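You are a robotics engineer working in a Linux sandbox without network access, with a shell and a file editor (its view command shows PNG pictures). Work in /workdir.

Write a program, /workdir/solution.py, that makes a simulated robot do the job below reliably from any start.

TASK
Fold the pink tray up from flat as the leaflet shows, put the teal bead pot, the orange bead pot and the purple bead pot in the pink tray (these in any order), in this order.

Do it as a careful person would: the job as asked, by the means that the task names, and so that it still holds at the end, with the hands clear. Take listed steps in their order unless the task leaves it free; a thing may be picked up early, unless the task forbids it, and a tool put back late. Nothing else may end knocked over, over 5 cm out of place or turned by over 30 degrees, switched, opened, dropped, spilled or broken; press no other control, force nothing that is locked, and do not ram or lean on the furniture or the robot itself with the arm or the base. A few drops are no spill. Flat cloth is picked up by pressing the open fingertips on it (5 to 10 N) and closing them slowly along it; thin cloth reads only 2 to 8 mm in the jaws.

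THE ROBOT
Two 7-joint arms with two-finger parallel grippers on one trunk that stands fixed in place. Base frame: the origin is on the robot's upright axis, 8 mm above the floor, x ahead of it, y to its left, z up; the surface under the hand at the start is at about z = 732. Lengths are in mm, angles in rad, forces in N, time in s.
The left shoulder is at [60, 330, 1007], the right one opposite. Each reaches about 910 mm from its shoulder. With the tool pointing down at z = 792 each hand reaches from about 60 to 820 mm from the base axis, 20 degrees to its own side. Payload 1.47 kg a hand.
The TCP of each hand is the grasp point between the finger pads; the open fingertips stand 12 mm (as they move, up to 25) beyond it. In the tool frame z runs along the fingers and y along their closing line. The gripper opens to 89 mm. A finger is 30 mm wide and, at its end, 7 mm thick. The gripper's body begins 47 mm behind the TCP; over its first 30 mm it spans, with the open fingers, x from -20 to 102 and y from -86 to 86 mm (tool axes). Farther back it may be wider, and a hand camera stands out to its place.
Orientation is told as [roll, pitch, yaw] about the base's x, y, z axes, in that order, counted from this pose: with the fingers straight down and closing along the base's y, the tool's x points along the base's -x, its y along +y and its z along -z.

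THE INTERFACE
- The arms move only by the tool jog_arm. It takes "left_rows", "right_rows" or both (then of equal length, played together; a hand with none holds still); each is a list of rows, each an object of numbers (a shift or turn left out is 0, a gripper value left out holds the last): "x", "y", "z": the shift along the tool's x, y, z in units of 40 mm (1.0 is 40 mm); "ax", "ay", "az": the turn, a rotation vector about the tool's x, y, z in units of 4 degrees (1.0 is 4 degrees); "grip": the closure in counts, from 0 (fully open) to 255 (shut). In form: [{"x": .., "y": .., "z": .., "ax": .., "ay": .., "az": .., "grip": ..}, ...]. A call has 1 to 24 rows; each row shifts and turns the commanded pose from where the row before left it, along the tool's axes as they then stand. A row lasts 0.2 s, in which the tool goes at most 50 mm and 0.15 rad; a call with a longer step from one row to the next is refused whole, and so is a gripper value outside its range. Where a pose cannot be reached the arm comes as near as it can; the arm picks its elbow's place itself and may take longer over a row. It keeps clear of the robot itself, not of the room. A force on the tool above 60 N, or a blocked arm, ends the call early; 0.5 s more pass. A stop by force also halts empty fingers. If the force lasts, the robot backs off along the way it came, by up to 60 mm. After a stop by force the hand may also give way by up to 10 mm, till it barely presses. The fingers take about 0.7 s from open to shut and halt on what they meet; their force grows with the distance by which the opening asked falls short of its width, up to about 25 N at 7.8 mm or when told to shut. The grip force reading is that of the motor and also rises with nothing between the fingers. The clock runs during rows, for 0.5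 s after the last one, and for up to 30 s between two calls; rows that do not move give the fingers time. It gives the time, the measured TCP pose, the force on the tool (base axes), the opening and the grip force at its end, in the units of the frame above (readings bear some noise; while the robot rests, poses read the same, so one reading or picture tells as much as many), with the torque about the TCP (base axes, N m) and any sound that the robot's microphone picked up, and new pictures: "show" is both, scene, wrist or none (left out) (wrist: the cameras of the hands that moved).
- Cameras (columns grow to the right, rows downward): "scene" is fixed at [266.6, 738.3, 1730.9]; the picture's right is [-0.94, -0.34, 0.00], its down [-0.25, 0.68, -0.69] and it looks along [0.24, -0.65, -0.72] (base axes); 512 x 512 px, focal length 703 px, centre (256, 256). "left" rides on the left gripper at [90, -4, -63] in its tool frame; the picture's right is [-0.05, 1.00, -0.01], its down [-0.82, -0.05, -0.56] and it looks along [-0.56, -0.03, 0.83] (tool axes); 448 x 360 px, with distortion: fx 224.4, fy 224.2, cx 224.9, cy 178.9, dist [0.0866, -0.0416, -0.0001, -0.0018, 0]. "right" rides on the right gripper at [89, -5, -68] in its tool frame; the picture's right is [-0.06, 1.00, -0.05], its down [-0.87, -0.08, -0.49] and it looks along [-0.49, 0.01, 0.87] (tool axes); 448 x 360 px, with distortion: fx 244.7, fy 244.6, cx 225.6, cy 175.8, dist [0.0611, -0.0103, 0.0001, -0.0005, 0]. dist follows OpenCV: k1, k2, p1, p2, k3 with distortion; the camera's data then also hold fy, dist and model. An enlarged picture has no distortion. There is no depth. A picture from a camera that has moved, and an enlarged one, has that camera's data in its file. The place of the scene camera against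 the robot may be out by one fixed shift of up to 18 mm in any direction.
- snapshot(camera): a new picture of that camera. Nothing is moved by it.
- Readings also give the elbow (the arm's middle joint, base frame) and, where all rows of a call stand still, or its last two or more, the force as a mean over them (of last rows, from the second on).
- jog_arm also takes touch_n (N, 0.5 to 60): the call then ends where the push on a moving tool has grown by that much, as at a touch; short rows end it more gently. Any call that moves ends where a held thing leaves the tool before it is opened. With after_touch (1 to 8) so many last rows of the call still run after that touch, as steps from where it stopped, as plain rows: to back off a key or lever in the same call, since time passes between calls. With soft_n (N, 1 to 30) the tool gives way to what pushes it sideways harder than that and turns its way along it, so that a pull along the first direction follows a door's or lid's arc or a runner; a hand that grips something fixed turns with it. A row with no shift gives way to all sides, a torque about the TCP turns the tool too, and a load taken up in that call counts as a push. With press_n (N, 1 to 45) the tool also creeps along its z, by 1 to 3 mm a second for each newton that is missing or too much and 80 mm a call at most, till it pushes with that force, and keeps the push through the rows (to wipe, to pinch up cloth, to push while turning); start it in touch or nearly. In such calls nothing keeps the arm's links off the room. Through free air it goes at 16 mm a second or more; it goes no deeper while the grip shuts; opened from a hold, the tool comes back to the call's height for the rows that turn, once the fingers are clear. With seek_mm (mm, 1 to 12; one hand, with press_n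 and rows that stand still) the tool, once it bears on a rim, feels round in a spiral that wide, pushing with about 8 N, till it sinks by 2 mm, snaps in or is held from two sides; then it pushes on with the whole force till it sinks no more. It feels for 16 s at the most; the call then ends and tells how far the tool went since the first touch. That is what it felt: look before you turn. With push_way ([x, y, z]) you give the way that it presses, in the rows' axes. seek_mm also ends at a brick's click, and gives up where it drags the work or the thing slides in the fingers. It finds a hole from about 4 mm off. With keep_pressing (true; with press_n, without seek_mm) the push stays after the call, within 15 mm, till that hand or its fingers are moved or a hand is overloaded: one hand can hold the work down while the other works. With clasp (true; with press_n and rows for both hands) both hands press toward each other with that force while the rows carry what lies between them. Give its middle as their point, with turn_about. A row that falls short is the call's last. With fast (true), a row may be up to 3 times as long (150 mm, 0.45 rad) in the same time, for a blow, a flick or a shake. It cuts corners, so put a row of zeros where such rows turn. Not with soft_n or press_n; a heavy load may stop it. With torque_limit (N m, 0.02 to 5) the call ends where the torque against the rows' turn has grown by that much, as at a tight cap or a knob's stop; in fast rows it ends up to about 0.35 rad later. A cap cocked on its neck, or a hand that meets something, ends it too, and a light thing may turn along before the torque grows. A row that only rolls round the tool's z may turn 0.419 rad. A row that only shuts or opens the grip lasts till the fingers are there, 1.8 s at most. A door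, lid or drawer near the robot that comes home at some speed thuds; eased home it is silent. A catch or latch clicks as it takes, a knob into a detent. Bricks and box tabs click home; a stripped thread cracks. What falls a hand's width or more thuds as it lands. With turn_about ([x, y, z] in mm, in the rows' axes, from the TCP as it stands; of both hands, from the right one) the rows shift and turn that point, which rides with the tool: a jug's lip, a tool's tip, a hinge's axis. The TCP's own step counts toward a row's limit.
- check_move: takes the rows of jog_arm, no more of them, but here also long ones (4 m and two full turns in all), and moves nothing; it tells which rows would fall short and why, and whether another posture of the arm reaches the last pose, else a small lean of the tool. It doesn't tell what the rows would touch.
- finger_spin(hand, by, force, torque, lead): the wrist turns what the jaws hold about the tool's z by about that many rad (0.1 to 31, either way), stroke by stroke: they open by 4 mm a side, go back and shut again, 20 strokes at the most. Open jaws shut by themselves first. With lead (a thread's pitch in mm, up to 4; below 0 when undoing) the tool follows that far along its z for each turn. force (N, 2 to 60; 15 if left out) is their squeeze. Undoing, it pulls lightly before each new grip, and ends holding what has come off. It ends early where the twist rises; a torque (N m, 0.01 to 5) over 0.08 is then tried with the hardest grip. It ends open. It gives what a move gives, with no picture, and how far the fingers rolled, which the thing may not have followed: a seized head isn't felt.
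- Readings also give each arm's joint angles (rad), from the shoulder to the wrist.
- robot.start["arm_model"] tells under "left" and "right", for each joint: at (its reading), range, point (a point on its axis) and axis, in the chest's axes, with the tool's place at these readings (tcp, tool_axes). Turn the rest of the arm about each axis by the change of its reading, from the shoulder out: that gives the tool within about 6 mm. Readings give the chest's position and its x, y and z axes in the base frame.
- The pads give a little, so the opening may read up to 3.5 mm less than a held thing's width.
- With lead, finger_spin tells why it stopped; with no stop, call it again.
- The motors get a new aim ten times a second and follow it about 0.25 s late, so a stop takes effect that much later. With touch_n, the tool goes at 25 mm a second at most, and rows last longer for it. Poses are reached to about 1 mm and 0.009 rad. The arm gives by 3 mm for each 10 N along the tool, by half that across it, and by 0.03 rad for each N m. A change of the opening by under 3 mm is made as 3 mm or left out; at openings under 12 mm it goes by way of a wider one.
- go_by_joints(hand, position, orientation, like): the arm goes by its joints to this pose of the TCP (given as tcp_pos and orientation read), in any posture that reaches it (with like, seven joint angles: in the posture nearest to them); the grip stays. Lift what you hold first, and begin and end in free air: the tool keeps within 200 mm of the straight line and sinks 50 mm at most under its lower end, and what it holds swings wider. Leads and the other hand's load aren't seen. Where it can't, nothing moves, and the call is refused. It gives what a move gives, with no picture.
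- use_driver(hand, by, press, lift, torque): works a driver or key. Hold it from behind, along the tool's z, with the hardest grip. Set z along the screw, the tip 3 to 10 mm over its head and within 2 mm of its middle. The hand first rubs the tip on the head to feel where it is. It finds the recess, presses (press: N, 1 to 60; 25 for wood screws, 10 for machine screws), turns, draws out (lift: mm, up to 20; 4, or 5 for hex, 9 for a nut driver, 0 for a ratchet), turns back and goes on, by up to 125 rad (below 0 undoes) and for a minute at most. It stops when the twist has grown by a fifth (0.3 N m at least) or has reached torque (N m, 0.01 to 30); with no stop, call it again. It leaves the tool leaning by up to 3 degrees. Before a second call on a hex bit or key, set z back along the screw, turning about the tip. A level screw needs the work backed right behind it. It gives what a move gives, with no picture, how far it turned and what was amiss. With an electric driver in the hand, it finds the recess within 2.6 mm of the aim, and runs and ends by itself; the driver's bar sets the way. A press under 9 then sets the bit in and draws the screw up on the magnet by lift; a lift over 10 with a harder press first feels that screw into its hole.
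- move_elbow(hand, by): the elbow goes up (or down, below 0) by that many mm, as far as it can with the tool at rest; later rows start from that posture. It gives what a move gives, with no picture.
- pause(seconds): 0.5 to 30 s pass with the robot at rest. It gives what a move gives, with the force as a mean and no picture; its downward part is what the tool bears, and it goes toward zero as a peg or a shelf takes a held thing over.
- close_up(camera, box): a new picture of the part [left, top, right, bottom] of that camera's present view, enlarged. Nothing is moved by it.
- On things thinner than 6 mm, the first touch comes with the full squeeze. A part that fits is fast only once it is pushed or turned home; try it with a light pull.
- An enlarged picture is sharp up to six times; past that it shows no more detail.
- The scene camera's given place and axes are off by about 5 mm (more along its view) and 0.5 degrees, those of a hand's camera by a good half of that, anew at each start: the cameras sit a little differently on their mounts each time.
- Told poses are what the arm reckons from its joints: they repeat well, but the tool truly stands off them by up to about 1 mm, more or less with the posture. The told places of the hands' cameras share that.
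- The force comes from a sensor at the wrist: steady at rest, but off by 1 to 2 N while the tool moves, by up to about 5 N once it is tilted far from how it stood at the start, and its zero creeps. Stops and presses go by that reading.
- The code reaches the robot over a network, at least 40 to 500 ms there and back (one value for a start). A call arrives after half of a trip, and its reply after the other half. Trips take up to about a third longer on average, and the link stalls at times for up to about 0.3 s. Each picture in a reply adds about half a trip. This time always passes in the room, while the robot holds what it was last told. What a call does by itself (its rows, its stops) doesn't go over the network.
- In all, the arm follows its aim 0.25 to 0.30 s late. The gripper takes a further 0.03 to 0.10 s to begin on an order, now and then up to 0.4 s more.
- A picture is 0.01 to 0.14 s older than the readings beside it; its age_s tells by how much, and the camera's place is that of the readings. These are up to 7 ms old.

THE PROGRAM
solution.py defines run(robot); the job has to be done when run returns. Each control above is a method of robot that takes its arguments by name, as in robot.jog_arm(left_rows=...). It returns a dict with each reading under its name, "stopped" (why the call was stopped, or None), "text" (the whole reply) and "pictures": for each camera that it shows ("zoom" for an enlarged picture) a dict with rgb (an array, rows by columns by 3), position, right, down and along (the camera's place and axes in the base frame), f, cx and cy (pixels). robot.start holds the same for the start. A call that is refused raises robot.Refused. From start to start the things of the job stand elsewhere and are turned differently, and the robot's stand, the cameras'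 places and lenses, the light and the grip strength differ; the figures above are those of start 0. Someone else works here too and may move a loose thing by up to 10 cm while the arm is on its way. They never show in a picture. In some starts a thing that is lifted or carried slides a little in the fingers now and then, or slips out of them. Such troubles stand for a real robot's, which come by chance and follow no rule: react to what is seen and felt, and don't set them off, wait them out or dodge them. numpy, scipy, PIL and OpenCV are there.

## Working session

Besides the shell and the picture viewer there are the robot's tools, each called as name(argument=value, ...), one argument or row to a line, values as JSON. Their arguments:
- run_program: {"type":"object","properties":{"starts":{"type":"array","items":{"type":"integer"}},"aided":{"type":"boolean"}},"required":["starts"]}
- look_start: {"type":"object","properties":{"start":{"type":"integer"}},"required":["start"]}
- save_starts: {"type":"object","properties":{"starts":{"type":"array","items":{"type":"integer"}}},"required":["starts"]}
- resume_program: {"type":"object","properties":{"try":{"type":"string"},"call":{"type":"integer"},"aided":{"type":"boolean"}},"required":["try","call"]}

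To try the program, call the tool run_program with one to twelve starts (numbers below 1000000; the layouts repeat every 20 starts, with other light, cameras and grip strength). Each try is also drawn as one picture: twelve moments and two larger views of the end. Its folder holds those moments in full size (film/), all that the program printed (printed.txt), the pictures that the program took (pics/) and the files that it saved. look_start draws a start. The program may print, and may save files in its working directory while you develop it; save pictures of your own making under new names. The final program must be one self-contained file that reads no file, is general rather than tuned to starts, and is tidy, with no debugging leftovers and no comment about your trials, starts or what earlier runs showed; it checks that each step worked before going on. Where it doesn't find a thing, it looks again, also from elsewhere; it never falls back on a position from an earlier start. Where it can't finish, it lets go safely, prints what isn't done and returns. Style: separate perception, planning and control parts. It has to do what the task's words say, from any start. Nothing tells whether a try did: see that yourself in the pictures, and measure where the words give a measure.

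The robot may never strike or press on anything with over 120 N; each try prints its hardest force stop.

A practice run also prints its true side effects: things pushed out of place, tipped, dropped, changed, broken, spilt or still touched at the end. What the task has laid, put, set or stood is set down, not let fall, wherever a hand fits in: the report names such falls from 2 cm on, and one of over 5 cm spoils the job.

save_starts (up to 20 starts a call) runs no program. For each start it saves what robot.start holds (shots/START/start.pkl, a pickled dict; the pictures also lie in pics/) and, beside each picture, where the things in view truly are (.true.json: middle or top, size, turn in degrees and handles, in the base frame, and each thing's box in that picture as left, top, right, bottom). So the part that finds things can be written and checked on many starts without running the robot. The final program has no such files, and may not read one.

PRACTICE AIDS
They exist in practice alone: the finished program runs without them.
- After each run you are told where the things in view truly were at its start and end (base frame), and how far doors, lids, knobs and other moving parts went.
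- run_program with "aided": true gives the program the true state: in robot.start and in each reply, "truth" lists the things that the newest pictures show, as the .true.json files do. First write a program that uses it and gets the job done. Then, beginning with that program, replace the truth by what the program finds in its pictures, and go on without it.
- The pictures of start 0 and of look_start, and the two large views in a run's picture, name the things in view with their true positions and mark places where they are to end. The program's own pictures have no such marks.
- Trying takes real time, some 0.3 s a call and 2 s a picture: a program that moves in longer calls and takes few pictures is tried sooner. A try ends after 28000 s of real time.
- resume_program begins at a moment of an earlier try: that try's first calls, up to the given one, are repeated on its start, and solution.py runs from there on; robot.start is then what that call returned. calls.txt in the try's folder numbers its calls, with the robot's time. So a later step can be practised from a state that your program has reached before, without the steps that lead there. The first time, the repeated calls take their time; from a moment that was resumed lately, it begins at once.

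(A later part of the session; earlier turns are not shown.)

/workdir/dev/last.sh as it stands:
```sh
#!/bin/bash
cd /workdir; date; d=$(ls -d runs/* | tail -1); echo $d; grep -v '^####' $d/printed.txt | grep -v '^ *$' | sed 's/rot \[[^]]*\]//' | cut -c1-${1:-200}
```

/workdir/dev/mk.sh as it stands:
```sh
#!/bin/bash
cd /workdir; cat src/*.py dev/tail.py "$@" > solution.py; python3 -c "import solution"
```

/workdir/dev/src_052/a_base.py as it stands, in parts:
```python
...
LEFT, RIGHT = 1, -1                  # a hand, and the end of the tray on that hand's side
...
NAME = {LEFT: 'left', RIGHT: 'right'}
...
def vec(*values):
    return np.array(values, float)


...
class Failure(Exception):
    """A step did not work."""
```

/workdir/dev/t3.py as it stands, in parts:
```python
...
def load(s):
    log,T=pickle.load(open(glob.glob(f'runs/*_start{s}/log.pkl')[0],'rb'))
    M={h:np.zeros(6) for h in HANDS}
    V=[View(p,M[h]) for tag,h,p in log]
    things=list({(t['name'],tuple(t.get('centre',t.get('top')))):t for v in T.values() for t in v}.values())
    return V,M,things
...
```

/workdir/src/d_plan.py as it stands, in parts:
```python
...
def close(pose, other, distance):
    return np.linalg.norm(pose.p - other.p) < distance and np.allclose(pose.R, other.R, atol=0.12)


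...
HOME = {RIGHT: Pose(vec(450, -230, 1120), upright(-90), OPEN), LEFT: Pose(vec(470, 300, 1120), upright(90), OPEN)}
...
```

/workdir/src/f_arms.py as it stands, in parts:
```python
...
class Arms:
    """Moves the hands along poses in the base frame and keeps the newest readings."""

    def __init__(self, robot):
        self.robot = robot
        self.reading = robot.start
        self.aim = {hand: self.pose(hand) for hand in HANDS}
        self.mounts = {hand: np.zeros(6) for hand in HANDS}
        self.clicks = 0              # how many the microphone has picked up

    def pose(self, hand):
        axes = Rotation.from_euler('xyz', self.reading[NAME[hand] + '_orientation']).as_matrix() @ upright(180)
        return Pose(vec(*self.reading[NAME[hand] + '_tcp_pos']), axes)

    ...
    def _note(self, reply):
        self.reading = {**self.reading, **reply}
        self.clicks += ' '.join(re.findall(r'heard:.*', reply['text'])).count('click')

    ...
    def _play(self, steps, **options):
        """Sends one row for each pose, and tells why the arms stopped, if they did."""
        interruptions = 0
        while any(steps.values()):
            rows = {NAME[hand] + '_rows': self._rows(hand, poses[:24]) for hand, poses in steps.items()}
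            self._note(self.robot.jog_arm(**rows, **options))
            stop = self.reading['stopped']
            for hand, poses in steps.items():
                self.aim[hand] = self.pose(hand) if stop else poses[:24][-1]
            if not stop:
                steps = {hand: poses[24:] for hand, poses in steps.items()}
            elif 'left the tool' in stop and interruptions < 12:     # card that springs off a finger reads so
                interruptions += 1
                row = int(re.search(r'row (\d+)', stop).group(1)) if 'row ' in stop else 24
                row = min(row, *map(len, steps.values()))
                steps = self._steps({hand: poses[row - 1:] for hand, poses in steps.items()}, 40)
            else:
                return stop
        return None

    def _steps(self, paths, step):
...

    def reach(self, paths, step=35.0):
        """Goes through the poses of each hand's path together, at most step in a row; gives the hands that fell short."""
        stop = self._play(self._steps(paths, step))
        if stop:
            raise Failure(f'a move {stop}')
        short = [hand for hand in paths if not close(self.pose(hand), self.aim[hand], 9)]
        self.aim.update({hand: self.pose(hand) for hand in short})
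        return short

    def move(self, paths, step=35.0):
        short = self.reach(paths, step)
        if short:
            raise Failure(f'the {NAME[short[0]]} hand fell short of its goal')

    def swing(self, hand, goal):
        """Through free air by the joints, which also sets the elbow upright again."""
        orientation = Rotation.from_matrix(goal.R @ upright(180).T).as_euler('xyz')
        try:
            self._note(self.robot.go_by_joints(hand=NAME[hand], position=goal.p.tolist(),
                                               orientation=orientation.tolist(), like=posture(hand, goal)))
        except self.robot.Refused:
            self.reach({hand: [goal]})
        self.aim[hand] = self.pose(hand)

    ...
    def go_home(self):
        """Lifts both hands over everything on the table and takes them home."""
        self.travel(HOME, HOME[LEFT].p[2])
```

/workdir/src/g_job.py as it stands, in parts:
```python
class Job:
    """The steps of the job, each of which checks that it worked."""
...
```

resume_program(
  try="063_start127",
  call=227,
  aided=true,
)

```text
start 127: the program ran to its end; ended at 572 s after 73 calls; force stops 0; side effects: none; picture: runs/064_start127/film.png
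truly, at the start (base frame, mm): pink tray middle [585.0, 98.0, 736.0], turned -87.0 degrees; bead pot middle [564.0, -162.0, 766.0], turned 33.0 degrees; pink tray inside top [589.0, 99.0, 737.0], turned -87.0 degrees; bead pot middle [589.0, -242.0, 766.0], turned 52.0 degrees; bead pot middle [583.0, -318.0, 766.0], turned 117.0 degrees; pink tray left front ear middle [499.0, 213.0, 736.0], turned to -0.0 degrees (shut 90.0, open 0.0); pink tray front wall middle [504.0, 94.0, 736.0], turned to -0.0 degrees (shut 90.0, open 0.0); pot board middle [583.0, -239.0, 742.0], turned -171.0 degrees; pink tray left outer wall middle [579.0, 217.0, 736.0], turned to 0.0 degrees (shut 90.0, open 0.0); pink tray left wall top middle [578.0, 243.0, 736.0], turned to -0.0 degrees (shut 90.0, open 0.0); bottle of distilled water middle [474.0, -459.0, 831.0], turned -75.0 degrees; pink tray left inner wall middle [576.0, 267.0, 736.0], turned to -0.0 degrees (shut 90.0, open 0.0); pink tray right front ear middle [512.0, -24.0, 736.0], turned to -0.0 degrees (shut 90.0, open 0.0); pink tray right inner wall middle [594.0, -71.0, 736.0], turned to -0.0 degrees (shut 90.0, open 0.0); pink tray right wall top middle [593.0, -46.0, 736.0], turned to -0.0 degrees (shut 90.0, open 0.0); pink tray left back ear middle [659.0, 221.0, 736.0], turned to 0.0 degrees (shut 90.0, open 0.0)
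truly, at the end (base frame, mm): pink tray middle [488.0, 117.0, 736.0], turned -90.0 degrees; bead pot middle [564.0, -162.0, 766.0], turned 33.0 degrees; pink tray inside top [492.0, 117.0, 737.0], turned -90.0 degrees; bead pot middle [589.0, -242.0, 766.0], turned 52.0 degrees; bead pot middle [583.0, -318.0, 766.0], turned 117.0 degrees; pink tray left wall top middle [488.0, 210.0, 782.0], turned to 88.8 degrees (shut 90.0, open 0.0); pink tray right wall top middle [489.0, 23.0, 782.0], turned to 91.2 degrees (shut 90.0, open 0.0); pink tray left outer wall middle [488.0, 213.0, 760.0], turned to 89.4 degrees (shut 90.0, open 0.0); pink tray left inner wall middle [488.0, 207.0, 760.0], turned to 90.3 degrees (shut 90.0, open 0.0); pink tray right outer wall middle [489.0, 21.0, 760.0], turned to 89.4 degrees (shut 90.0, open 0.0); pink tray right inner wall middle [489.0, 25.0, 760.0], turned to 89.4 degrees (shut 90.0, open 0.0); pink tray left front ear middle [454.0, 210.0, 759.0], turned to 89.5 degrees (shut 90.0, open 0.0); pink tray left back ear middle [521.0, 210.0, 759.0], turned to 89.5 degrees (shut 90.0, open 0.0); pink tray right front ear middle [455.0, 23.0, 759.0], turned to 89.5 degrees (shut 90.0, open 0.0); pink tray right back ear middle [523.0, 23.0, 759.0], turned to 89.5 degrees (shut 90.0, open 0.0); pink tray front wall middle [429.0, 116.0, 759.0], turned to 88.6 degrees (shut 90.0, open 0.0)
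truly, parts that move: pink tray left front ear turns from 90 (shut) to 0 (open) degrees: -0 at the start, -0.2 to 120.2 on the way, 89.5 at the end; pink tray front wall turns from 90 (shut) to 0 (open) degrees: -0 at the start, -0 to 135.6 on the way, 88.6 at the end; pink tray left outer wall turns from 90 (shut) to 0 (open) degrees: 0 at the start, 0 to 90.6 on the way, 89.4 at the end; pink tray left wall top turns from 90 (shut) to 0 (open) degrees: -0 at the start, -0 to 102 on the way, 88.8 at the end; pink tray left inner wall turns from 90 (shut) to 0 (open) degrees: -0 at the start, -0 to 106.3 on the way, 90.3 at the end; pink tray right front ear turns from 90 (shut) to 0 (open) degrees: -0 at the start, -0.1 to 118.6 on the way, 89.5 at the end; pink tray right inner wall turns from 90 (shut) to 0 (open) degrees: -0 at the start, -0 to 105.4 on the way, 89.4 at the end; pink tray right wall top turns from 90 (shut) to 0 (open) degrees: -0 at the start, -0 to 100.4 on the way, 91.2 at the end
```

```bash
cd /workdir; dev/last.sh 190
```

```text
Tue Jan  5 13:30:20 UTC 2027
runs/064_start127
0 close_end -1
   2 see [485.9 116.1   0.6] 0.99 oR23 | err[-1.1 -1.9 -0.4] efL91 efR74 enL81 enR75 oL35 wf85 wn86
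      7 err[-1.1 -1.9 -0.4] efR90 enR90 iR4 oR90 tR5 wf86 F [-0.3 -0.9  0.4] e [ 0.6 -1.1 -0.1] [ 0.  -0.1 -0.4] w 0.0
      10 err[-1.1 -0.9  0.6] efR89 enR89 iR62 oR89 tR100 wf87 F [-0.4  5.6  4.2] e [0.2 3.  2.9] [ 0.2 -0.1  0. ] w 15.9
      12 err[-1.1 -0.9 -0.4] efR89 enR89 iR69 oR89 tR95 wf87 F [-2.3  2.3  6.7] e [0.5 1.7 3.8] [ 0.4 -0.1  0.1] w 15.2
      15 err[-1.1 -0.9 -0.4] efR89 enR89 iR66 oR89 tR98 wf87 F [-1.2  2.   5.6] e [1.3 1.2 2.9] [ 0.2 -0.3  0. ] w 18.4
      17 err[-1.1  0.1 -0.4] efR90 enR90 iR105 oR90 tR75 wf87 F [-3.7 -0.2 13.2] e [1.2 0.7 2.9] [ 0.5 -0.2  0.1] w 9.6
   18 grip -1 6.4 
      20 err[-2.1  0.1 -0.4] efR90 enR90 iR104 oR90 tR77 wf87 F [-6.5 -3.6 14. ] e [ 1.5 -0.9  7.5] [-0.2 -0.3  0. ] w 6.4
      24 err[-2.1  0.1  0.6] efR90 enR90 iR98 oR89 tR81 wf87 F [-0.5 -0.1  0.4] e [ 0.7 -1.2  0.1] [-0.4 -0.1 -0.1] w 0.0
   25 roll_end -1 2.0 err[-2.1  0.1  0.6] efL86 efR90 enL80 enR90 iR98 oL30 oR89 tR81 wf87
      27 err[-1.1  0.1  0.6] efR90 enR90 iR98 oR89 tR81 wf87 F [-0.3  0.   0.7] e [ 1.1 -0.7 -0.2] [-0.4 -0.1 -0.1] w 0.0
  SOUND 28 heard: click, click
   28 feel_level -1 8.9 
   30 press_tabs_home -1 1 
      32 err[-2.1  0.1 -0.4] efR90 enR90 iR91 oR89 tR88 wn87 F [-0.5  0.   0.6] e [-0.6  0.1 -0.2] [ 0.1  0.1 -0.1] w 30.0
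   33 grip -1 6.4 
34 close_end 1
   38 see [487.7 116.1  -0. ] 0.99 oL31 | err[-0.3 -0.9 -0. ] efL80 efR90 enL80 enR90 iR91 oR90 tR90 wf87 wn87
      43 err[-0.3  0.1 -1. ] efL90 enL90 iL6 oL91 tL8 wn86 F [0.1 2.4 0. ] e [0.2 0.4 0.1] [ 0.1 -0.1 -0.1] w 0.0
      46 err[-1.3  0.1 -0. ] efL90 enL90 iL59 oL90 tL102 wn86 F [-3.5 -1.2 11. ] e [ 0.2 -1.6  4.5] [-0.  -0.4 -0.1] w 16.4
      48 err[-1.3  0.1 -0. ] efL90 enL90 iL64 oL90 tL98 wn86 F [-3.1  1.5 14.2] e [ 0.5 -0.5  5.4] [ 0.  -0.3  0. ] w 15.6
      51 err[-1.3 -0.9 -0. ] efL89 enL89 iL62 oL89 tL100 wf86 F [ 0.3 -0.7  3.1] e [ 1.  -0.3  1.9] [ 0.   0.  -0.2] w 19.6
      53 err[-0.3  0.1 -1. ] efL90 enL90 iL106 oL90 tL74 wf86 F [0.2 2.1 7.1] e [-0.   0.5  1.3] [-0.2 -0.   0.1] w 9.6
   54 grip 1 6.4 
      56 err[-0.3  0.1 -0. ] efL90 enL90 iL106 oL90 tL75 wf86 F [-2.6  2.1 13. ] e [0.6 0.7 6. ] [0.2 0.  0.2] w 6.4
      60 err[-0.3 -0.9 -0. ] efL90 enL90 iL98 oL89 tL81 wn86 F [ 0.1  0.3 -0.6] e [-0.4  0.4  0.1] [ 0.2 -0.1 -0.2] w 0.0
   61 roll_end 1 2.0 err[-0.3 -0.9 -0. ] efL90 efR90 enL90 enR90 iL98 iR89 oL89 oR90 tL81 tR91 wn86
      63 err[-0.3 -0.9 -0. ] efL90 enL90 iL98 oL89 tL81 wn86 F [ 0.1  0.6 -0.1] e [-0.3  0.7 -0. ] [ 0.2 -0.  -0.2] w 0.0
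  SOUND 64 heard: click, click
   64 feel_level 1 8.3 
   66 press_tabs_home 1 1 
   73 see [487.6 116.1   0.2] 0.98 oR89 oL92 | err[-0.4 -0.9  0.2] efL90 efR90 enL90 enR90 iL90 iR89 oL89 oR89 tL89 tR91 wn89
DONE
```

```bash
cd /workdir; grep -h -o -i "[^.;|]*\(commanded\|fell short\|falls short\|out of reach\|cannot be reached\)[^|]*" runs/*/printed.txt | sed 's/[0-9.]\+/N/g' | cut -c1-260 | sort | uniq -c | sort -rn | head -12
```

```text
     20  the commanded pose is now the measured one
     18  the commanded pose now lies on the row's line, as far along as the tool got
     11  the commanded pose is now the 
      6 Stopped: the right hand fell short of its goalN Not done: put the pots inN
      5  the commanded pose is now the
      3 right hand out of reach, approached as far as the arm can: row N (row N: the arm is stretched; short by N mm and N rad)
      2 Stopped: the right hand fell short of its goalN Not done: roll the ends over and lock them; put the pots inN
      1 Stopped: the left hand fell short of its goalN Not done: fold up the long walls; fold in the left ears; fold in the right ears; raise the right end; raise the left end; roll the ends over and lock them; put the pots inN
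      1 FAILED N Failure('the right hand fell short of its goal') ['main', 'close_ends', 'g', 'close_end', '<genexpr>', 'g', 'roll_end', 'move', 'move']
      1 FAILED N Failure('the right hand fell short of its goal') ['fold_long_walls', 'g', 'take_wall', 'let_go', 'move']
      1 FAILED N Failure('the right hand fell short of its goal') ['fold_long_walls', 'g', 'crease_wall', 'move']
      1  the commanded pose is now the measured 
```

```bash
cd /workdir; grep -h -B1 -A3 "out of reach" runs/*/printed.txt | cut -c1-330 | head -16; cat > dev/x9.py <<'E'
def main(robot):
    job=Job(robot); a=job.arms; a.go_home()
    g=HOME[LEFT]._replace(p=vec(900,300,1150))
    def show(t): print(t,a.pose(LEFT).p,'stopped:',a.reading['stopped'],'|',[l for l in a.reading['text'].split('\n') if not re.match(r'(left_|right_|chest|time)',l)])
    a._play(a._steps({LEFT:[g]},35)); show('far')
    robot.r.pause(seconds=.5)
    a._note(robot.jog_arm(left_rows=[{'z':0.5}])); show('down 20')
    a._note(robot.jog_arm(left_rows=[{'y':-1}])); show('back 40')
    a._note(robot.jog_arm(left_rows=[{'y':-1}])); show('back 40')
E
dev/mk.sh dev/x9.py
```

```text
right hand out of reach, approached as far as the arm can: row 15 (row 15: the arm is stretched; short by 5.0 mm and 0.087 rad)
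right joints allow a turn about the tool's z of: [3.84, -2.269]
chest position: [-0.1, -0.1, 1006.9]
chest axes: [[1.0, -0.0001, 0.0], [0.0001, 1.0, 0.0], [0.0, 0.0, 1.0]]
--
]
right hand out of reach, approached as far as the arm can: row 10 (row 10: the arm is stretched; short by 35.0 mm and 0.0 rad)
right joints allow a turn about the tool's z of: [0.698, -5.411]
chest position: [0.1, -0.0, 1006.9]
chest axes: [[1.0, 0.0001, 0.0], [-0.0001, 1.0, 0.0], [0.0, 0.0, 1.0]]
--
 1172.0]
right hand out of reach, approached as far as the arm can: row 10 (row 10: the arm is stretched; short by 17.0 mm and 0.0 rad)
right joints allow a turn about the tool's z of: [0.698, -5.411]
chest position: [0.0, -0.0, 1007.2]
```

run_program(
  starts=[0],
  aided=true,
)

```text
start 0: the program ran to its end; ended at 18 s after 9 calls; force stops 0; side effects: none; picture: runs/065_start0/film.png
truly, at the start (base frame, mm): pink tray middle [575.0, 68.0, 732.0], turned 65.0 degrees; bead pot middle [626.0, -194.0, 762.0], turned -170.0 degrees; pink tray inside top [572.0, 70.0, 733.0], turned 65.0 degrees; bead pot middle [591.0, -268.0, 762.0], turned 69.0 degrees; bead pot middle [529.0, -314.0, 762.0], turned -66.0 degrees; spray bottle middle [656.0, -493.0, 866.0], turned -91.0 degrees; pot board middle [582.0, -260.0, 737.0], turned 144.0 degrees; pink tray back wall middle [501.0, 102.0, 732.0], turned to -0.0 degrees (shut 90.0, open 0.0); pink tray right back ear middle [552.0, 209.0, 732.0], turned to -0.0 degrees (shut 90.0, open 0.0); pink tray left back ear middle [453.0, -7.0, 732.0], turned to 0.0 degrees (shut 90.0, open 0.0); pink tray right outer wall middle [625.0, 176.0, 732.0], turned to 0.0 degrees (shut 90.0, open 0.0); pink tray right wall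 top middle [636.0, 199.0, 732.0], turned to -0.0 degrees (shut 90.0, open 0.0); pink tray left outer wall middle [526.0, -40.0, 732.0], turned to 0.0 degrees (shut 90.0, open 0.0); pink tray right inner wall middle [646.0, 222.0, 732.0], turned to -0.0 degrees (shut 90.0, open 0.0); pink tray left inner wall middle [505.0, -86.0, 732.0], turned to -0.0 degrees (shut 90.0, open 0.0); pink tray left wall top middle [515.0, -63.0, 732.0], turned to -0.0 degrees (shut 90.0, open 0.0)
truly, at the end (base frame, mm): pink tray middle [575.0, 68.0, 732.0], turned 65.0 degrees; bead pot middle [626.0, -194.0, 762.0], turned -170.0 degrees; pink tray inside top [572.0, 70.0, 733.0], turned 65.0 degrees; bead pot middle [591.0, -268.0, 762.0], turned 69.0 degrees; bead pot middle [529.0, -314.0, 762.0], turned -66.0 degrees; pink tray right back ear middle [552.0, 209.0, 732.0], turned to -0.0 degrees (shut 90.0, open 0.0); pink tray right inner wall middle [646.0, 222.0, 732.0], turned to -0.0 degrees (shut 90.0, open 0.0); pink tray right wall top middle [636.0, 199.0, 732.0], turned to -0.0 degrees (shut 90.0, open 0.0); pink tray right outer wall middle [625.0, 176.0, 732.0], turned to 0.0 degrees (shut 90.0, open 0.0); pot board middle [582.0, -260.0, 737.0], turned 144.0 degrees; pink tray left inner wall middle [505.0, -86.0, 732.0], turned to -0.0 degrees (shut 90.0, open 0.0); pink tray right front ear middle [698.0, 143.0, 732.0], turned to -0.0 degrees (shut 90.0, open 0.0); pink tray left wall top middle [515.0, -63.0, 732.0], turned to -0.0 degrees (shut 90.0, open 0.0); brooch back middle [810.0, 382.0, 764.0], turned -76.0 degrees; pink tray back wall middle [501.0, 102.0, 732.0], turned to -0.0 degrees (shut 90.0, open 0.0); pink tray left outer wall middle [526.0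, -40.0, 732.0], turned to 0.0 degrees (shut 90.0, open 0.0)
truly, parts that move: pink tray back wall turns from 90 (shut) to 0 (open) degrees: -0 at the start, -0 to -0 on the way, -0 at the end; pink tray right back ear turns from 90 (shut) to 0 (open) degrees: -0 at the start, -0 to -0 on the way, -0 at the end; pink tray left back ear turns from 90 (shut) to 0 (open) degrees: 0 at the start, 0 to 0 on the way, 0 at the end; pink tray right outer wall turns from 90 (shut) to 0 (open) degrees: 0 at the start, 0 to 0 on the way, 0 at the end; pink tray right wall top turns from 90 (shut) to 0 (open) degrees: -0 at the start, -0 to -0 on the way, -0 at the end; pink tray left outer wall turns from 90 (shut) to 0 (open) degrees: 0 at the start, 0 to 0 on the way, 0 at the end; pink tray right inner wall turns from 90 (shut) to 0 (open) degrees: -0 at the start, -0 to -0 on the way, -0 at the end; pink tray left inner wall turns from 90 (shut) to 0 (open) degrees: -0 at the start, -0 to -0 on the way, -0 at the end
```

```bash
cd /workdir; dev/last.sh 520
```

```text
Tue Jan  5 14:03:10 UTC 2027
runs/065_start0
far [ 666.4  299.3 1132.4] stopped: None | ['left hand out of reach, approached as far as the arm can: row 7 (row 7: the arm is stretched; short by 33.0 mm and 0.0 rad)', "left joints allow a turn about the tool's z of: [4.712, -1.396]"]
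down 20 [ 666.   299.1 1113.4] stopped: None | ["left joints allow a turn about the tool's z of: [4.887, -1.571]"]
back 40 [ 625.8  299.5 1110.7] stopped: None | ["left joints allow a turn about the tool's z of: [4.887, -1.396]"]
back 40 [ 585.8  299.2 1110.9] stopped: None | ["left joints allow a turn about the tool's z of: [4.712, -1.396]"]
```

```bash
cd /workdir; python3 - <<'E'
s=open('/workdir/src/f_arms.py').read()
if 'OUT_OF_REACH' not in s:
    a=s.index("    def reach(self, paths"); b=s.index("    def swing(self")
    s=s[:a]+'''    def reach(self, paths, step=35.0):
        """Goes through the poses of each hand's path together, at most step in a row, as far as the arms reach."""
        stop = self._play(self._steps(paths, step))
        if stop not in (None, self.OUT_OF_REACH):
            raise Failure(f'a move {stop}')

    def move(self, paths, step=35.0):
        """The same, but the hands have to arrive, except for what the arms give under a load."""
        self.reach(paths, step)
        for hand, path in paths.items():
            if not (close(self.aim[hand], path[-1], 8) and close(self.pose(hand), path[-1], 20)):
                raise Failure(f'the {NAME[hand]} hand fell short of its goal')

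'''+s[b:]
    s=s.replace("""            stop = self.reading['stopped']
""","""            stop = self.reading['stopped'] or (self.OUT_OF_REACH if self.OUT_OF_REACH in self.reading['text'] else None)
""")
    s=s.replace('''keeps the newest readings."""
''','''keeps the newest readings."""
    OUT_OF_REACH = 'out of reach'
''')
    open('/workdir/src/f_arms.py','w').write(s)
E
dev/mk.sh; grep -c OUT_OF src/f_arms.py; grep -v '^ *$' runs/063_start121/printed.txt | sed -n '1,/square_walls/p' | grep -v "feel_level\|grip" | cut -c1-130
```

```text
3
   11 see [428.5  88.9 -19. ] 0.98  | err[-0.5 -1.1  0. ] 
14 survey
   32 see [427.8  89.8 -20.6] 0.94  | err[-1.2 -0.2 -0.6] 
   32 see [426.3  91.8 -19.5] 0.99  | err[-2.7  1.8  0.5] 
   32 board (array([ 446.9, -185.2]), array([-0.1,  1. ]), 129, 44) [448.0, -185.0, 748.0]
32 free_blank
32 slide_blank
   38 see [429.1  91.2 -19.4] 0.96  | err[0.1 1.2 0.6] 
   51 see [427.8 158.1 -19. ] 1.00  | err[-0.2  0.1 -0. ] 
   62 board (array([ 453., -181.]), array([0., 1.]), 129, 41) [454.0, -182.0, 747.0]
62 slide_blank
   68 see [427.4 157.2 -18.8] 0.98  | err[-0.6 -0.8  0.2] 
   82 see [363.8 163.1  -0.3] 1.00  | err[-0.2  0.1 -0.3] 
82 turn_page
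   88 see [363.  160.9  -0.2] 1.00  | err[-1.  -2.1 -0.2] 
   105 see [375.1 160.8   0.4] 0.98 p29 | err[-6.9 -1.2  0.4] wf29
116 crease_wall -1 90 105
118 take_wall 1 22
   120 see [375.6 162.    0.2] 1.00 wn85 wf30 | err[0.6 1.  0.2] wf30 wn85
130 crease_wall 1 60 136
132 take_wall -1 22
   134 see [378.1 161.2  -0. ] 1.00 wn54 wf87 | err[ 0.1 -0.8 -0. ] wf86 wn54
144 crease_wall -1 80 136
   154 see [379.1 160.3   0.1] 1.00 wn70 wf71 | err[0.1 0.3 0.1] wn70
154 fold_ears 1
154 take_wall -1 6
   156 see [379.3 159.5   0.1] 1.00 wn71 wf71 | err[ 0.3 -0.5  0.1] wn70
   160 see [380.  160.9   0. ] 0.99  | err[1.  0.9 0. ] wn70
   167 see [381.  160.9   0. ] 1.00 wf71 enL0 efL-0 | err[0.  0.9 0. ] wf71 wn86
   177 see [380.6 160.4   0. ] 1.00 wf66 enL86 efL86 | err[-0.4  0.4  0. ] efL74 enL76 wf66 wn86
177 fold_ears -1
177 take_wall 1 6
   179 see [380.7 160.3   0. ] 1.00 wn86 wf66 | err[-0.3  0.3  0. ] efL74 enL76 wf66 wn86
   192 see [381.9 158.9  -0. ] 1.00 wn70 enR-0 efR-0 | err[-0.1 -0.1 -0. ] efL74 enL76 wf86 wn70
   202 see [381.6 159.2   0.1] 1.00 wn66 enR81 efR87 | err[-0.4  0.2  0.1] efL74 efR77 enL75 enR75 wf86 wn65
202 raise_end -1
   204 see [381.8 159.3   0.1] 1.00 oR-0 | err[-0.2  0.3  0.1] efL74 efR77 enL75 enR75 wf86 wn65
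   215 see [381.4 161.    0.2] 1.00 oR39 | err[-0.6  2.   0.2] efL74 efR81 enL75 enR75 wf86 wn65
215 raise_end 1
215 take_wall -1 6
   217 see [382.2 161.1  -0.1] 1.00 wn64 wf87 | err[ 0.2  2.1 -0.1] efL74 efR81 enL75 enR75 wf86 wn65
   230 see [382.8 159.2  -0.1] 0.99 oL2 | err[ 0.8  1.2 -0.1] efL74 efR77 enL75 enR81 oR37 wf71 wn86
   241 see [383.6 158.9   0.4] 0.98 oL40 | err[ 1.6 -0.1  0.4] efL74 efR76 enL82 enR81 oR36 wf68 wn86
241 square_walls
```

run_program(
  starts=[128,129,132,133,134,137,138,139,147,152,158,159],
  aided=true,
)

```text
start 128: the program ran to its end; ended at 742 s after 358 calls; force stops 0; side effects: none; picture: runs/066_start128/film.png
truly, at the start (base frame, mm): pink tray middle [440.0, 89.0, 743.0], turned -105.0 degrees; bead pot middle [417.0, -173.0, 773.0], turned -101.0 degrees; pink tray inside top [444.0, 88.0, 744.0], turned -105.0 degrees; bead pot middle [421.0, -240.0, 773.0], turned -143.0 degrees; bead pot middle [405.0, -318.0, 773.0], turned 119.0 degrees; pink tray back wall middle [519.0, 68.0, 743.0], turned to -0.0 degrees (shut 90.0, open 0.0); pink tray right outer wall middle [409.0, -26.0, 743.0], turned to 0.0 degrees (shut 90.0, open 0.0); pink tray front wall middle [361.0, 110.0, 743.0], turned to -0.0 degrees (shut 90.0, open 0.0); pink tray right back ear middle [487.0, -46.0, 743.0], turned to -0.0 degrees (shut 90.0, open 0.0); pink tray right wall top middle [403.0, -50.0, 743.0], turned to -0.0 degrees (shut 90.0, open 0.0); pink tray left outer wall middle [471.0, 204.0, 743.0], turned to 0.0 degrees (shut 90.0, open 0.0); pink tray right front ear middle [332.0, -5.0, 743.0], turned to -0.0 degrees (shut 90.0, open 0.0); pink tray right inner wall middle [397.0, -74.0, 743.0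], turned to -0.0 degrees (shut 90.0, open 0.0); pink tray left back ear middle [548.0, 184.0, 743.0], turned to 0.0 degrees (shut 90.0, open 0.0); gift tray leaflet middle [710.0, 98.0, 875.0], turned -103.0 degrees; pot board middle [409.0, -246.0, 749.0], turned -179.0 degrees
truly, at the end (base frame, mm): pink tray middle [415.0, 116.0, 743.0], turned -89.0 degrees; bead pot middle [415.0, 171.0, 763.0], turned -100.0 degrees; pink tray inside top [419.0, 116.0, 744.0], turned -89.0 degrees; bead pot middle [414.0, 117.0, 763.0], turned -142.0 degrees; bead pot middle [417.0, 63.0, 763.0], turned 120.0 degrees; pink tray right wall top middle [417.0, 22.0, 790.0], turned to 88.4 degrees (shut 90.0, open 0.0); pink tray left wall top middle [414.0, 210.0, 790.0], turned to 88.5 degrees (shut 90.0, open 0.0); pink tray right outer wall middle [417.0, 20.0, 767.0], turned to 89.4 degrees (shut 90.0, open 0.0); pink tray left outer wall middle [414.0, 212.0, 767.0], turned to 89.4 degrees (shut 90.0, open 0.0); pink tray right inner wall middle [417.0, 25.0, 767.0], turned to 92.1 degrees (shut 90.0, open 0.0); pink tray left inner wall middle [414.0, 207.0, 767.0], turned to 90.6 degrees (shut 90.0, open 0.0); pink tray right front ear middle [384.0, 22.0, 765.0], turned to 89.5 degrees (shut 90.0, open 0.0); pink tray right back ear middle [450.0, 23.0, 765.0], turned to 89.5 degrees (shut 90.0, open 0.0); pink tray left back ear middle [447.0, 210.0, 765.0], turned to 89.5 degrees (shut 90.0, open 0.0); pink tray left front ear middle [381.0, 209.0, 765.0], turned to 89.5 degrees (shut 90.0, open 0.0); pink tray front wall middle [357.0, 115.0, 767.0], turned to 89.2 degrees (shut 90.0, open 0.0)
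truly, parts that move: pink tray back wall turns from 90 (shut) to 0 (open) degrees: -0 at the start, -0 to 136.1 on the way, 89.2 at the end; pink tray right outer wall turns from 90 (shut) to 0 (open) degrees: 0 at the start, 0 to 90.6 on the way, 89.4 at the end; pink tray front wall turns from 90 (shut) to 0 (open) degrees: -0 at the start, -0 to 135.4 on the way, 89.2 at the end; pink tray right back ear turns from 90 (shut) to 0 (open) degrees: -0 at the start, -0.2 to 120.4 on the way, 89.5 at the end; pink tray right wall top turns from 90 (shut) to 0 (open) degrees: -0 at the start, -0 to 99.7 on the way, 88.4 at the end; pink tray left outer wall turns from 90 (shut) to 0 (open) degrees: 0 at the start, 0 to 90.5 on the way, 89.4 at the end; pink tray right front ear turns from 90 (shut) to 0 (open) degrees: -0 at the start, -0.2 to 119.7 on the way, 89.5 at the end; pink tray right inner wall turns from 90 (shut) to 0 (open) degrees: -0 at the start, -0 to 106.8 on the way, 92.1 at the end

start 129: the program ran to its end; ended at 735 s after 357 calls; force stops 0; side effects: none; picture: runs/066_start129/film.png
truly, at the start (base frame, mm): pink tray middle [508.0, 134.0, 739.0], turned -77.0 degrees; bead pot middle [568.0, -211.0, 768.0], turned 92.0 degrees; pink tray inside top [512.0, 135.0, 740.0], turned -77.0 degrees; bead pot middle [532.0, -283.0, 768.0], turned -56.0 degrees; bead pot middle [501.0, -345.0, 768.0], turned -178.0 degrees; pot board middle [542.0, -273.0, 743.0], turned 155.0 degrees; pink tray front wall middle [428.0, 115.0, 739.0], turned to -0.0 degrees (shut 90.0, open 0.0); pink tray right front ear middle [457.0, 0.0, 739.0], turned to -0.0 degrees (shut 90.0, open 0.0); pink tray left front ear middle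 [402.0, 231.0, 739.0], turned to -0.0 degrees (shut 90.0, open 0.0); pink tray right outer wall middle [535.0, 18.0, 739.0], turned to 0.0 degrees (shut 90.0, open 0.0); pink tray right wall top middle [541.0, -7.0, 739.0], turned to -0.0 degrees (shut 90.0, open 0.0); pink tray right inner wall middle [547.0, -31.0, 739.0], turned to -0.0 degrees (shut 90.0, open 0.0); pink tray left outer wall middle [480.0, 249.0, 739.0], turned to 0.0 degrees (shut 90.0, open 0.0); pink tray back wall middle [587.0, 153.0, 739.0], turned to -0.0 degrees (shut 90.0, open 0.0); pink tray left wall top middle [474.0, 274.0, 739.0], turned to -0.0 degrees (shut 90.0, open 0.0); pink tray right back ear middle [613.0, 37.0, 739.0], turned to -0.0 degrees (shut 90.0, open 0.0)
truly, at the end (base frame, mm): pink tray middle [477.0, 73.0, 739.0], turned -89.0 degrees; bead pot middle [476.0, 125.0, 759.0], turned 93.0 degrees; pink tray inside top [481.0, 73.0, 740.0], turned -89.0 degrees; bead pot middle [478.0, 70.0, 759.0], turned -55.0 degrees; bead pot middle [476.0, 15.0, 759.0], turned -177.0 degrees; pink tray left wall top middle [475.0, 166.0, 785.0], turned to 89.0 degrees (shut 90.0, open 0.0); pink tray right wall top middle [479.0, -21.0, 785.0], turned to 89.7 degrees (shut 90.0, open 0.0); pink tray left outer wall middle [475.0, 169.0, 762.0], turned to 89.4 degrees (shut 90.0, open 0.0); pink tray left inner wall middle [475.0, 163.0, 762.0], turned to 90.1 degrees (shut 90.0, open 0.0); pink tray right outer wall middle [479.0, -23.0, 762.0], turned to 89.4 degrees (shut 90.0, open 0.0); pink tray right inner wall middle [479.0, -19.0, 762.0], turned to 90.8 degrees (shut 90.0, open 0.0); pink tray left back ear middle [508.0, 167.0, 761.0], turned to 89.5 degrees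 (shut 90.0, open 0.0); pink tray left front ear middle [441.0, 165.0, 761.0], turned to 89.5 degrees (shut 90.0, open 0.0); pink tray right front ear middle [445.0, -22.0, 761.0], turned to 89.5 degrees (shut 90.0, open 0.0); pink tray right back ear middle [512.0, -20.0, 761.0], turned to 89.5 degrees (shut 90.0, open 0.0); pink tray back wall middle [535.0, 74.0, 762.0], turned to 89.3 degrees (shut 90.0, open 0.0)
truly, parts that move: pink tray front wall turns from 90 (shut) to 0 (open) degrees: -0 at the start, -0 to 135.6 on the way, 89.3 at the end; pink tray right front ear turns from 90 (shut) to 0 (open) degrees: -0 at the start, -0.2 to 117.8 on the way, 89.5 at the end; pink tray left front ear turns from 90 (shut) to 0 (open) degrees: -0 at the start, -0.1 to 122.5 on the way, 89.5 at the end; pink tray right outer wall turns from 90 (shut) to 0 (open) degrees: 0 at the start, 0 to 90.5 on the way, 89.4 at the end; pink tray right wall top turns from 90 (shut) to 0 (open) degrees: -0 at the start, -0 to 100.4 on the way, 89.7 at the end; pink tray right inner wall turns from 90 (shut) to 0 (open) degrees: -0 at the start, -0 to 105.5 on the way, 90.8 at the end; pink tray left outer wall turns from 90 (shut) to 0 (open) degrees: 0 at the start, 0 to 90.6 on the way, 89.4 at the end; pink tray back wall turns from 90 (shut) to 0 (open) degrees: -0 at the start, -0 to 136.5 on the way, 89.3 at the end

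start 132: the program ran to its end; ended at 628 s after 357 calls; force stops 0; side effects: none; picture: runs/066_start132/film.png
truly, at the start (base frame, mm): pink tray middle [491.0, 143.0, 746.0], turned 107.0 degrees; bead pot middle [507.0, -328.0, 775.0], turned 82.0 degrees; pink tray inside top [488.0, 142.0, 747.0], turned 107.0 degrees; bead pot middle [525.0, -257.0, 775.0], turned -15.0 degrees; bead pot middle [548.0, -159.0, 775.0], turned 175.0 degrees; pot board middle [520.0, -250.0, 751.0], turned -13.0 degrees; pink tray back wall middle [413.0, 120.0, 746.0], turned to -0.0 degrees (shut 90.0, open 0.0); pink tray left back ear middle [448.0, 6.0, 746.0], turned to 0.0 degrees (shut 90.0, open 0.0); pink tray left outer wall middle [525.0, 29.0, 746.0], turned to 0.0 degrees (shut 90.0, open 0.0); pink tray left inner wall middle [540.0, -19.0, 746.0], turned to -0.0 degrees (shut 90.0, open 0.0); pink tray left wall top middle [532.0, 5.0, 746.0], turned to -0.0 degrees (shut 90.0, open 0.0); pink tray front wall middle [570.0, 166.0, 746.0], turned to -0.0 degrees (shut 90.0, open 0.0); pink tray right back ear middle [381.0, 234.0, 746.0], turned to -0.0 degrees (shut 90.0, open 0.0); pink tray right outer wall middle [457.0, 257.0, 746.0], turned to 0.0 degrees (shut 90.0, open 0.0); pink tray left front ear middle [602.0, 52.0, 746.0], turned to -0.0 degrees (shut 90.0, open 0.0); pink tray right wall top middle [450.0, 281.0, 746.0], turned to -0.0 degrees (shut 90.0, open 0.0)
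truly, at the end (base frame, mm): pink tray middle [473.0, 111.0, 746.0], turned 93.0 degrees; bead pot middle [476.0, 56.0, 765.0], turned 86.0 degrees; pink tray inside top [469.0, 111.0, 747.0], turned 93.0 degrees; bead pot middle [474.0, 109.0, 765.0], turned -11.0 degrees; bead pot middle [468.0, 165.0, 765.0], turned 178.0 degrees; pink tray right wall top middle [467.0, 205.0, 792.0], turned to 88.9 degrees (shut 90.0, open 0.0); pink tray left wall top middle [478.0, 18.0, 792.0], turned to 90.1 degrees (shut 90.0, open 0.0); pink tray right outer wall middle [467.0, 207.0, 769.0], turned to 89.4 degrees (shut 90.0, open 0.0); pink tray right inner wall middle [467.0, 202.0, 769.0], turned to 90.2 degrees (shut 90.0, open 0.0); pink tray left outer wall middle [478.0, 16.0, 769.0], turned to 89.4 degrees (shut 90.0, open 0.0); pink tray left inner wall middle [478.0, 20.0, 769.0], turned to 90.4 degrees (shut 90.0, open 0.0); pink tray right back ear middle [434.0, 203.0, 768.0], turned to 89.5 degrees (shut 90.0, open 0.0); pink tray right front ear middle [500.0, 207.0, 768.0], turned to 89.5 degrees (shut 90.0, open 0.0); pink tray left back ear middle [445.0, 16.0, 768.0], turned to 89.5 degrees (shut 90.0, open 0.0); pink tray left front ear middle [511.0, 20.0, 768.0], turned to 89.5 degrees (shut 90.0, open 0.0); pink tray back wall middle [414.0, 108.0, 769.0], turned to 89.3 degrees (shut 90.0, open 0.0)
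truly, parts that move: pink tray back wall turns from 90 (shut) to 0 (open) degrees: -0 at the start, -0 to 135.1 on the way, 89.3 at the end; pink tray left back ear turns from 90 (shut) to 0 (open) degrees: 0 at the start, 0 to 119.8 on the way, 89.5 at the end; pink tray left outer wall turns from 90 (shut) to 0 (open) degrees: 0 at the start, 0 to 90.4 on the way, 89.4 at the end; pink tray left inner wall turns from 90 (shut) to 0 (open) degrees: -0 at the start, -0 to 96.9 on the way, 90.4 at the end; pink tray left wall top turns from 90 (shut) to 0 (open) degrees: -0 at the start, -0 to 100.3 on the way, 90.1 at the end; pink tray front wall turns from 90 (shut) to 0 (open) degrees: -0 at the start, -0 to 136.3 on the way, 89.3 at the end; pink tray right back ear turns from 90 (shut) to 0 (open) degrees: -0 at the start, -0.1 to 117.5 on the way, 89.5 at the end; pink tray right outer wall turns from 90 (shut) to 0 (open) degrees: 0 at the start, 0 to 90.6 on the way, 89.4 at the end

start 133: the program ran to its end; ended at 681 s after 358 calls; force stops 0; side effects: none; picture: runs/066_start133/film.png
truly, at the start (base frame, mm): pink tray middle [530.0, 107.0, 735.0], turned -106.0 degrees; bead pot middle [552.0, -315.0, 762.0], turned 52.0 degrees; pink tray inside top [533.0, 106.0, 736.0], turned -106.0 degrees; bead pot middle [511.0, -233.0, 762.0], turned -14.0 degrees; bead pot middle [470.0, -173.0, 762.0], turned -42.0 degrees; pink tray left back ear middle [640.0, 199.0, 735.0], turned to 0.0 degrees (shut 90.0, open 0.0); pink tray left outer wall middle [563.0, 222.0, 735.0], turned to 0.0 degrees (shut 90.0, open 0.0); pink tray left wall top middle [570.0, 246.0, 735.0], turned to -0.0 degrees (shut 90.0, open 0.0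); pink tray left inner wall middle [577.0, 270.0, 735.0], turned to -0.0 degrees (shut 90.0, open 0.0); pink tray back wall middle [608.0, 85.0, 735.0], turned to -0.0 degrees (shut 90.0, open 0.0); gift tray leaflet middle [813.0, 105.0, 867.0], turned -95.0 degrees; pink tray left front ear middle [486.0, 244.0, 735.0], turned to -0.0 degrees (shut 90.0, open 0.0); pink tray front wall middle [451.0, 130.0, 735.0], turned to -0.0 degrees (shut 90.0, open 0.0); pink tray right back ear middle [573.0, -29.0, 735.0], turned to -0.0 degrees (shut 90.0, open 0.0); pot board middle [508.0, -239.0, 740.0], turned 27.0 degrees; pink tray right outer wall middle [496.0, -7.0, 735.0], turned to 0.0 degrees (shut 90.0, open 0.0)
truly, at the end (base frame, mm): pink tray middle [478.0, 119.0, 735.0], turned -91.0 degrees; bead pot middle [477.0, 64.0, 753.0], turned 51.0 degrees; pink tray inside top [482.0, 118.0, 736.0], turned -91.0 degrees; bead pot middle [478.0, 119.0, 753.0], turned -14.0 degrees; bead pot middle [480.0, 173.0, 753.0], turned -43.0 degrees; pink tray left wall top middle [479.0, 212.0, 781.0], turned to 89.0 degrees (shut 90.0, open 0.0); pink tray right wall top middle [476.0, 25.0, 781.0], turned to 88.6 degrees (shut 90.0, open 0.0); pink tray left outer wall middle [479.0, 215.0, 758.0], turned to 89.4 degrees (shut 90.0, open 0.0); pink tray right outer wall middle [476.0, 23.0, 758.0], turned to 89.4 degrees (shut 90.0, open 0.0); pink tray right inner wall middle [476.0, 27.0, 759.0], turned to 92.0 degrees (shut 90.0, open 0.0); pink tray left inner wall middle [479.0, 209.0, 759.0], turned to 90.1 degrees (shut 90.0, open 0.0); pink tray left front ear middle [446.0, 213.0, 757.0], turned to 89.5 degrees (shut 90.0, open 0.0); pink tray right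 front ear middle [443.0, 26.0, 757.0], turned to 89.5 degrees (shut 90.0, open 0.0); pink tray right back ear middle [509.0, 24.0, 757.0], turned to 89.5 degrees (shut 90.0, open 0.0); pink tray left back ear middle [513.0, 212.0, 757.0], turned to 89.5 degrees (shut 90.0, open 0.0); pink tray front wall middle [419.0, 120.0, 758.0], turned to 89.2 degrees (shut 90.0, open 0.0)
truly, parts that move: pink tray left back ear turns from 90 (shut) to 0 (open) degrees: 0 at the start, -0.2 to 120.8 on the way, 89.5 at the end; pink tray left outer wall turns from 90 (shut) to 0 (open) degrees: 0 at the start, 0 to 90.6 on the way, 89.4 at the end; pink tray left wall top turns from 90 (shut) to 0 (open) degrees: -0 at the start, -0 to 101.2 on the way, 89 at the end; pink tray left inner wall turns from 90 (shut) to 0 (open) degrees: -0 at the start, -0 to 106.4 on the way, 90.1 at the end; pink tray back wall turns from 90 (shut) to 0 (open) degrees: -0 at the start, -0 to 136 on the way, 89.2 at the end; pink tray left front ear turns from 90 (shut) to 0 (open) degrees: -0 at the start, -0.1 to 120.5 on the way, 89.5 at the end; pink tray front wall turns from 90 (shut) to 0 (open) degrees: -0 at the start, -0 to 135.6 on the way, 89.2 at the end; pink tray right back ear turns from 90 (shut) to 0 (open) degrees: -0 at the start, -0.2 to 121.8 on the way, 89.5 at the end

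start 134: the program ran to its end; ended at 635 s after 358 calls; force stops 0; side effects: none; picture: runs/066_start134/film.png
truly, at the start (base frame, mm): pink tray middle [515.0, 107.0, 744.0], turned 109.0 degrees; bead pot middle [390.0, -143.0, 774.0], turned -138.0 degrees; pink tray inside top [511.0, 106.0, 745.0], turned 109.0 degrees; bead pot middle [468.0, -178.0, 774.0], turned -88.0 degrees; bead pot middle [550.0, -210.0, 774.0], turned -148.0 degrees; pink tray back wall middle [438.0, 80.0, 744.0], turned to -0.0 degrees (shut 90.0, open 0.0); pink tray right back ear middle [400.0, 193.0, 744.0], turned to -0.0 degrees (shut 90.0, open 0.0); pink tray right outer wall middle [476.0, 219.0, 744.0], turned to 0.0 degrees (shut 90.0, open 0.0); pink tray right wall top middle [468.0, 243.0, 744.0], turned to -0.0 degrees (shut 90.0, open 0.0); pink tray right inner wall middle [460.0, 267.0, 744.0], turned to -0.0 degrees (shut 90.0, open 0.0); pink tray front wall middle [592.0, 134.0, 744.0], turned to -0.0 degrees (shut 90.0, open 0.0); pink tray left back ear middle [478.0, -31.0, 744.0], turned to 0.0 degrees (shut 90.0, open 0.0); pink tray right front ear middle [552.0, 245.0, 744.0], turned to -0.0 degrees (shut 90.0, open 0.0); pink tray left outer wall middle [554.0, -5.0, 744.0], turned to 0.0 degrees (shut 90.0, open 0.0); pink tray left wall top middle [562.0, -29.0, 744.0], turned to -0.0 degrees (shut 90.0, open 0.0); pot board middle [471.0, -170.0, 750.0], turned -114.0 degrees
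truly, at the end (base frame, mm): pink tray middle [475.0, 141.0, 744.0], turned 90.0 degrees; bead pot middle [472.0, 196.0, 764.0], turned -138.0 degrees; pink tray inside top [471.0, 141.0, 745.0], turned 90.0 degrees; bead pot middle [476.0, 141.0, 764.0], turned -87.0 degrees; bead pot middle [475.0, 87.0, 764.0], turned -148.0 degrees; pink tray left wall top middle [476.0, 47.0, 791.0], turned to 88.7 degrees (shut 90.0, open 0.0); pink tray right wall top middle [474.0, 235.0, 791.0], turned to 88.6 degrees (shut 90.0, open 0.0); pink tray left outer wall middle [476.0, 45.0, 768.0], turned to 89.4 degrees (shut 90.0, open 0.0); pink tray left inner wall middle [476.0, 50.0, 768.0], turned to 91.9 degrees (shut 90.0, open 0.0); pink tray right outer wall middle [474.0, 237.0, 768.0], turned to 89.4 degrees (shut 90.0, open 0.0); pink tray right inner wall middle [474.0, 232.0, 768.0], turned to 90.5 degrees (shut 90.0, open 0.0); pink tray left front ear middle [509.0, 48.0, 766.0], turned to 89.5 degrees (shut 90.0, open 0.0); pink tray left back ear middle [442.0, 47.0, 766.0], turned to 89.5 degrees (shut 90.0, open 0.0); pink tray right front ear middle [507.0, 235.0, 766.0], turned to 89.5 degrees (shut 90.0, open 0.0); pink tray right back ear middle [441.0, 234.0, 766.0], turned to 89.5 degrees (shut 90.0, open 0.0); pink tray front wall middle [534.0, 142.0, 768.0], turned to 89.1 degrees (shut 90.0, open 0.0)
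truly, parts that move: pink tray back wall turns from 90 (shut) to 0 (open) degrees: -0 at the start, -0 to 135.3 on the way, 89.1 at the end; pink tray right back ear turns from 90 (shut) to 0 (open) degrees: -0 at the start, -0.1 to 119.3 on the way, 89.5 at the end; pink tray right outer wall turns from 90 (shut) to 0 (open) degrees: 0 at the start, 0 to 90.6 on the way, 89.4 at the end; pink tray right wall top turns from 90 (shut) to 0 (open) degrees: -0 at the start, -0 to 99.9 on the way, 88.6 at the end; pink tray right inner wall turns from 90 (shut) to 0 (open) degrees: -0 at the start, -0 to 106.6 on the way, 90.5 at the end; pink tray front wall turns from 90 (shut) to 0 (open) degrees: -0 at the start, -0 to 136.4 on the way, 89.1 at the end; pink tray left back ear turns from 90 (shut) to 0 (open) degrees: 0 at the start, -0.1 to 118.1 on the way, 89.5 at the end; pink tray right front ear turns from 90 (shut) to 0 (open) degrees: -0 at the start, -0.3 to 118.9 on the way, 89.5 at the end

start 137: the program ran to its end; ended at 31 s after 20 calls; force stops 0; side effects: none; picture: runs/066_start137/film.png
truly, at the start (base frame, mm): pink tray middle [453.0, 103.0, 749.0], turned -117.0 degrees; bead pot middle [568.0, -278.0, 778.0], turned -58.0 degrees; pink tray inside top [457.0, 101.0, 750.0], turned -117.0 degrees; bead pot middle [512.0, -238.0, 778.0], turned 17.0 degrees; bead pot middle [449.0, -166.0, 778.0], turned -163.0 degrees; glue bottle middle [494.0, -417.0, 836.0], turned 107.0 degrees; pink tray front wall middle [380.0, 140.0, 749.0], turned to -0.0 degrees (shut 90.0, open 0.0); pink tray left outer wall middle [507.0, 209.0, 749.0], turned to 0.0 degrees (shut 90.0, open 0.0); pink tray left front ear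 middle [435.0, 245.0, 749.0], turned to -0.0 degrees (shut 90.0, open 0.0); pink tray back wall middle [526.0, 66.0, 749.0], turned to -0.0 degrees (shut 90.0, open 0.0); pink tray left wall top middle [518.0, 232.0, 749.0], turned to -0.0 degrees (shut 90.0, open 0.0); pot board middle [510.0, -231.0, 754.0], turned 48.0 degrees; pink tray left back ear middle [578.0, 173.0, 749.0], turned to 0.0 degrees (shut 90.0, open 0.0); pink tray left inner wall middle [529.0, 254.0, 749.0], turned to -0.0 degrees (shut 90.0, open 0.0); pink tray right outer wall middle [400.0, -3.0, 749.0], turned to 0.0 degrees (shut 90.0, open 0.0); pink tray right front ear middle [328.0, 33.0, 749.0], turned to -0.0 degrees (shut 90.0, open 0.0)
truly, at the end (base frame, mm): pink tray middle [453.0, 103.0, 749.0], turned -117.0 degrees; bead pot middle [568.0, -278.0, 778.0], turned -58.0 degrees; pink tray inside top [457.0, 101.0, 750.0], turned -117.0 degrees; bead pot middle [512.0, -238.0, 778.0], turned 17.0 degrees; bead pot middle [449.0, -166.0, 778.0], turned -163.0 degrees; pink tray front wall middle [380.0, 140.0, 749.0], turned to -0.0 degrees (shut 90.0, open 0.0); pink tray left outer wall middle [507.0, 209.0, 749.0], turned to 0.0 degrees (shut 90.0, open 0.0); pink tray left front ear middle [435.0, 245.0, 749.0], turned to -0.0 degrees (shut 90.0, open 0.0); pink tray left wall top middle [518.0, 232.0, 749.0], turned to -0.0 degrees (shut 90.0, open 0.0); pink tray back wall middle [526.0, 66.0, 749.0], turned to -0.0 degrees (shut 90.0, open 0.0); pink tray left back ear middle [578.0, 173.0, 749.0], turned to 0.0 degrees (shut 90.0, open 0.0); pink tray left inner wall middle [529.0, 254.0, 749.0], turned to -0.0 degrees (shut 90.0, open 0.0); pink tray right outer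 wall middle [400.0, -3.0, 749.0], turned to 0.0 degrees (shut 90.0, open 0.0); pink tray right front ear middle [328.0, 33.0, 749.0], turned to -0.0 degrees (shut 90.0, open 0.0); pink tray right wall top middle [388.0, -26.0, 749.0], turned to -0.0 degrees (shut 90.0, open 0.0); pink tray right back ear middle [471.0, -39.0, 749.0], turned to -0.0 degrees (shut 90.0, open 0.0)
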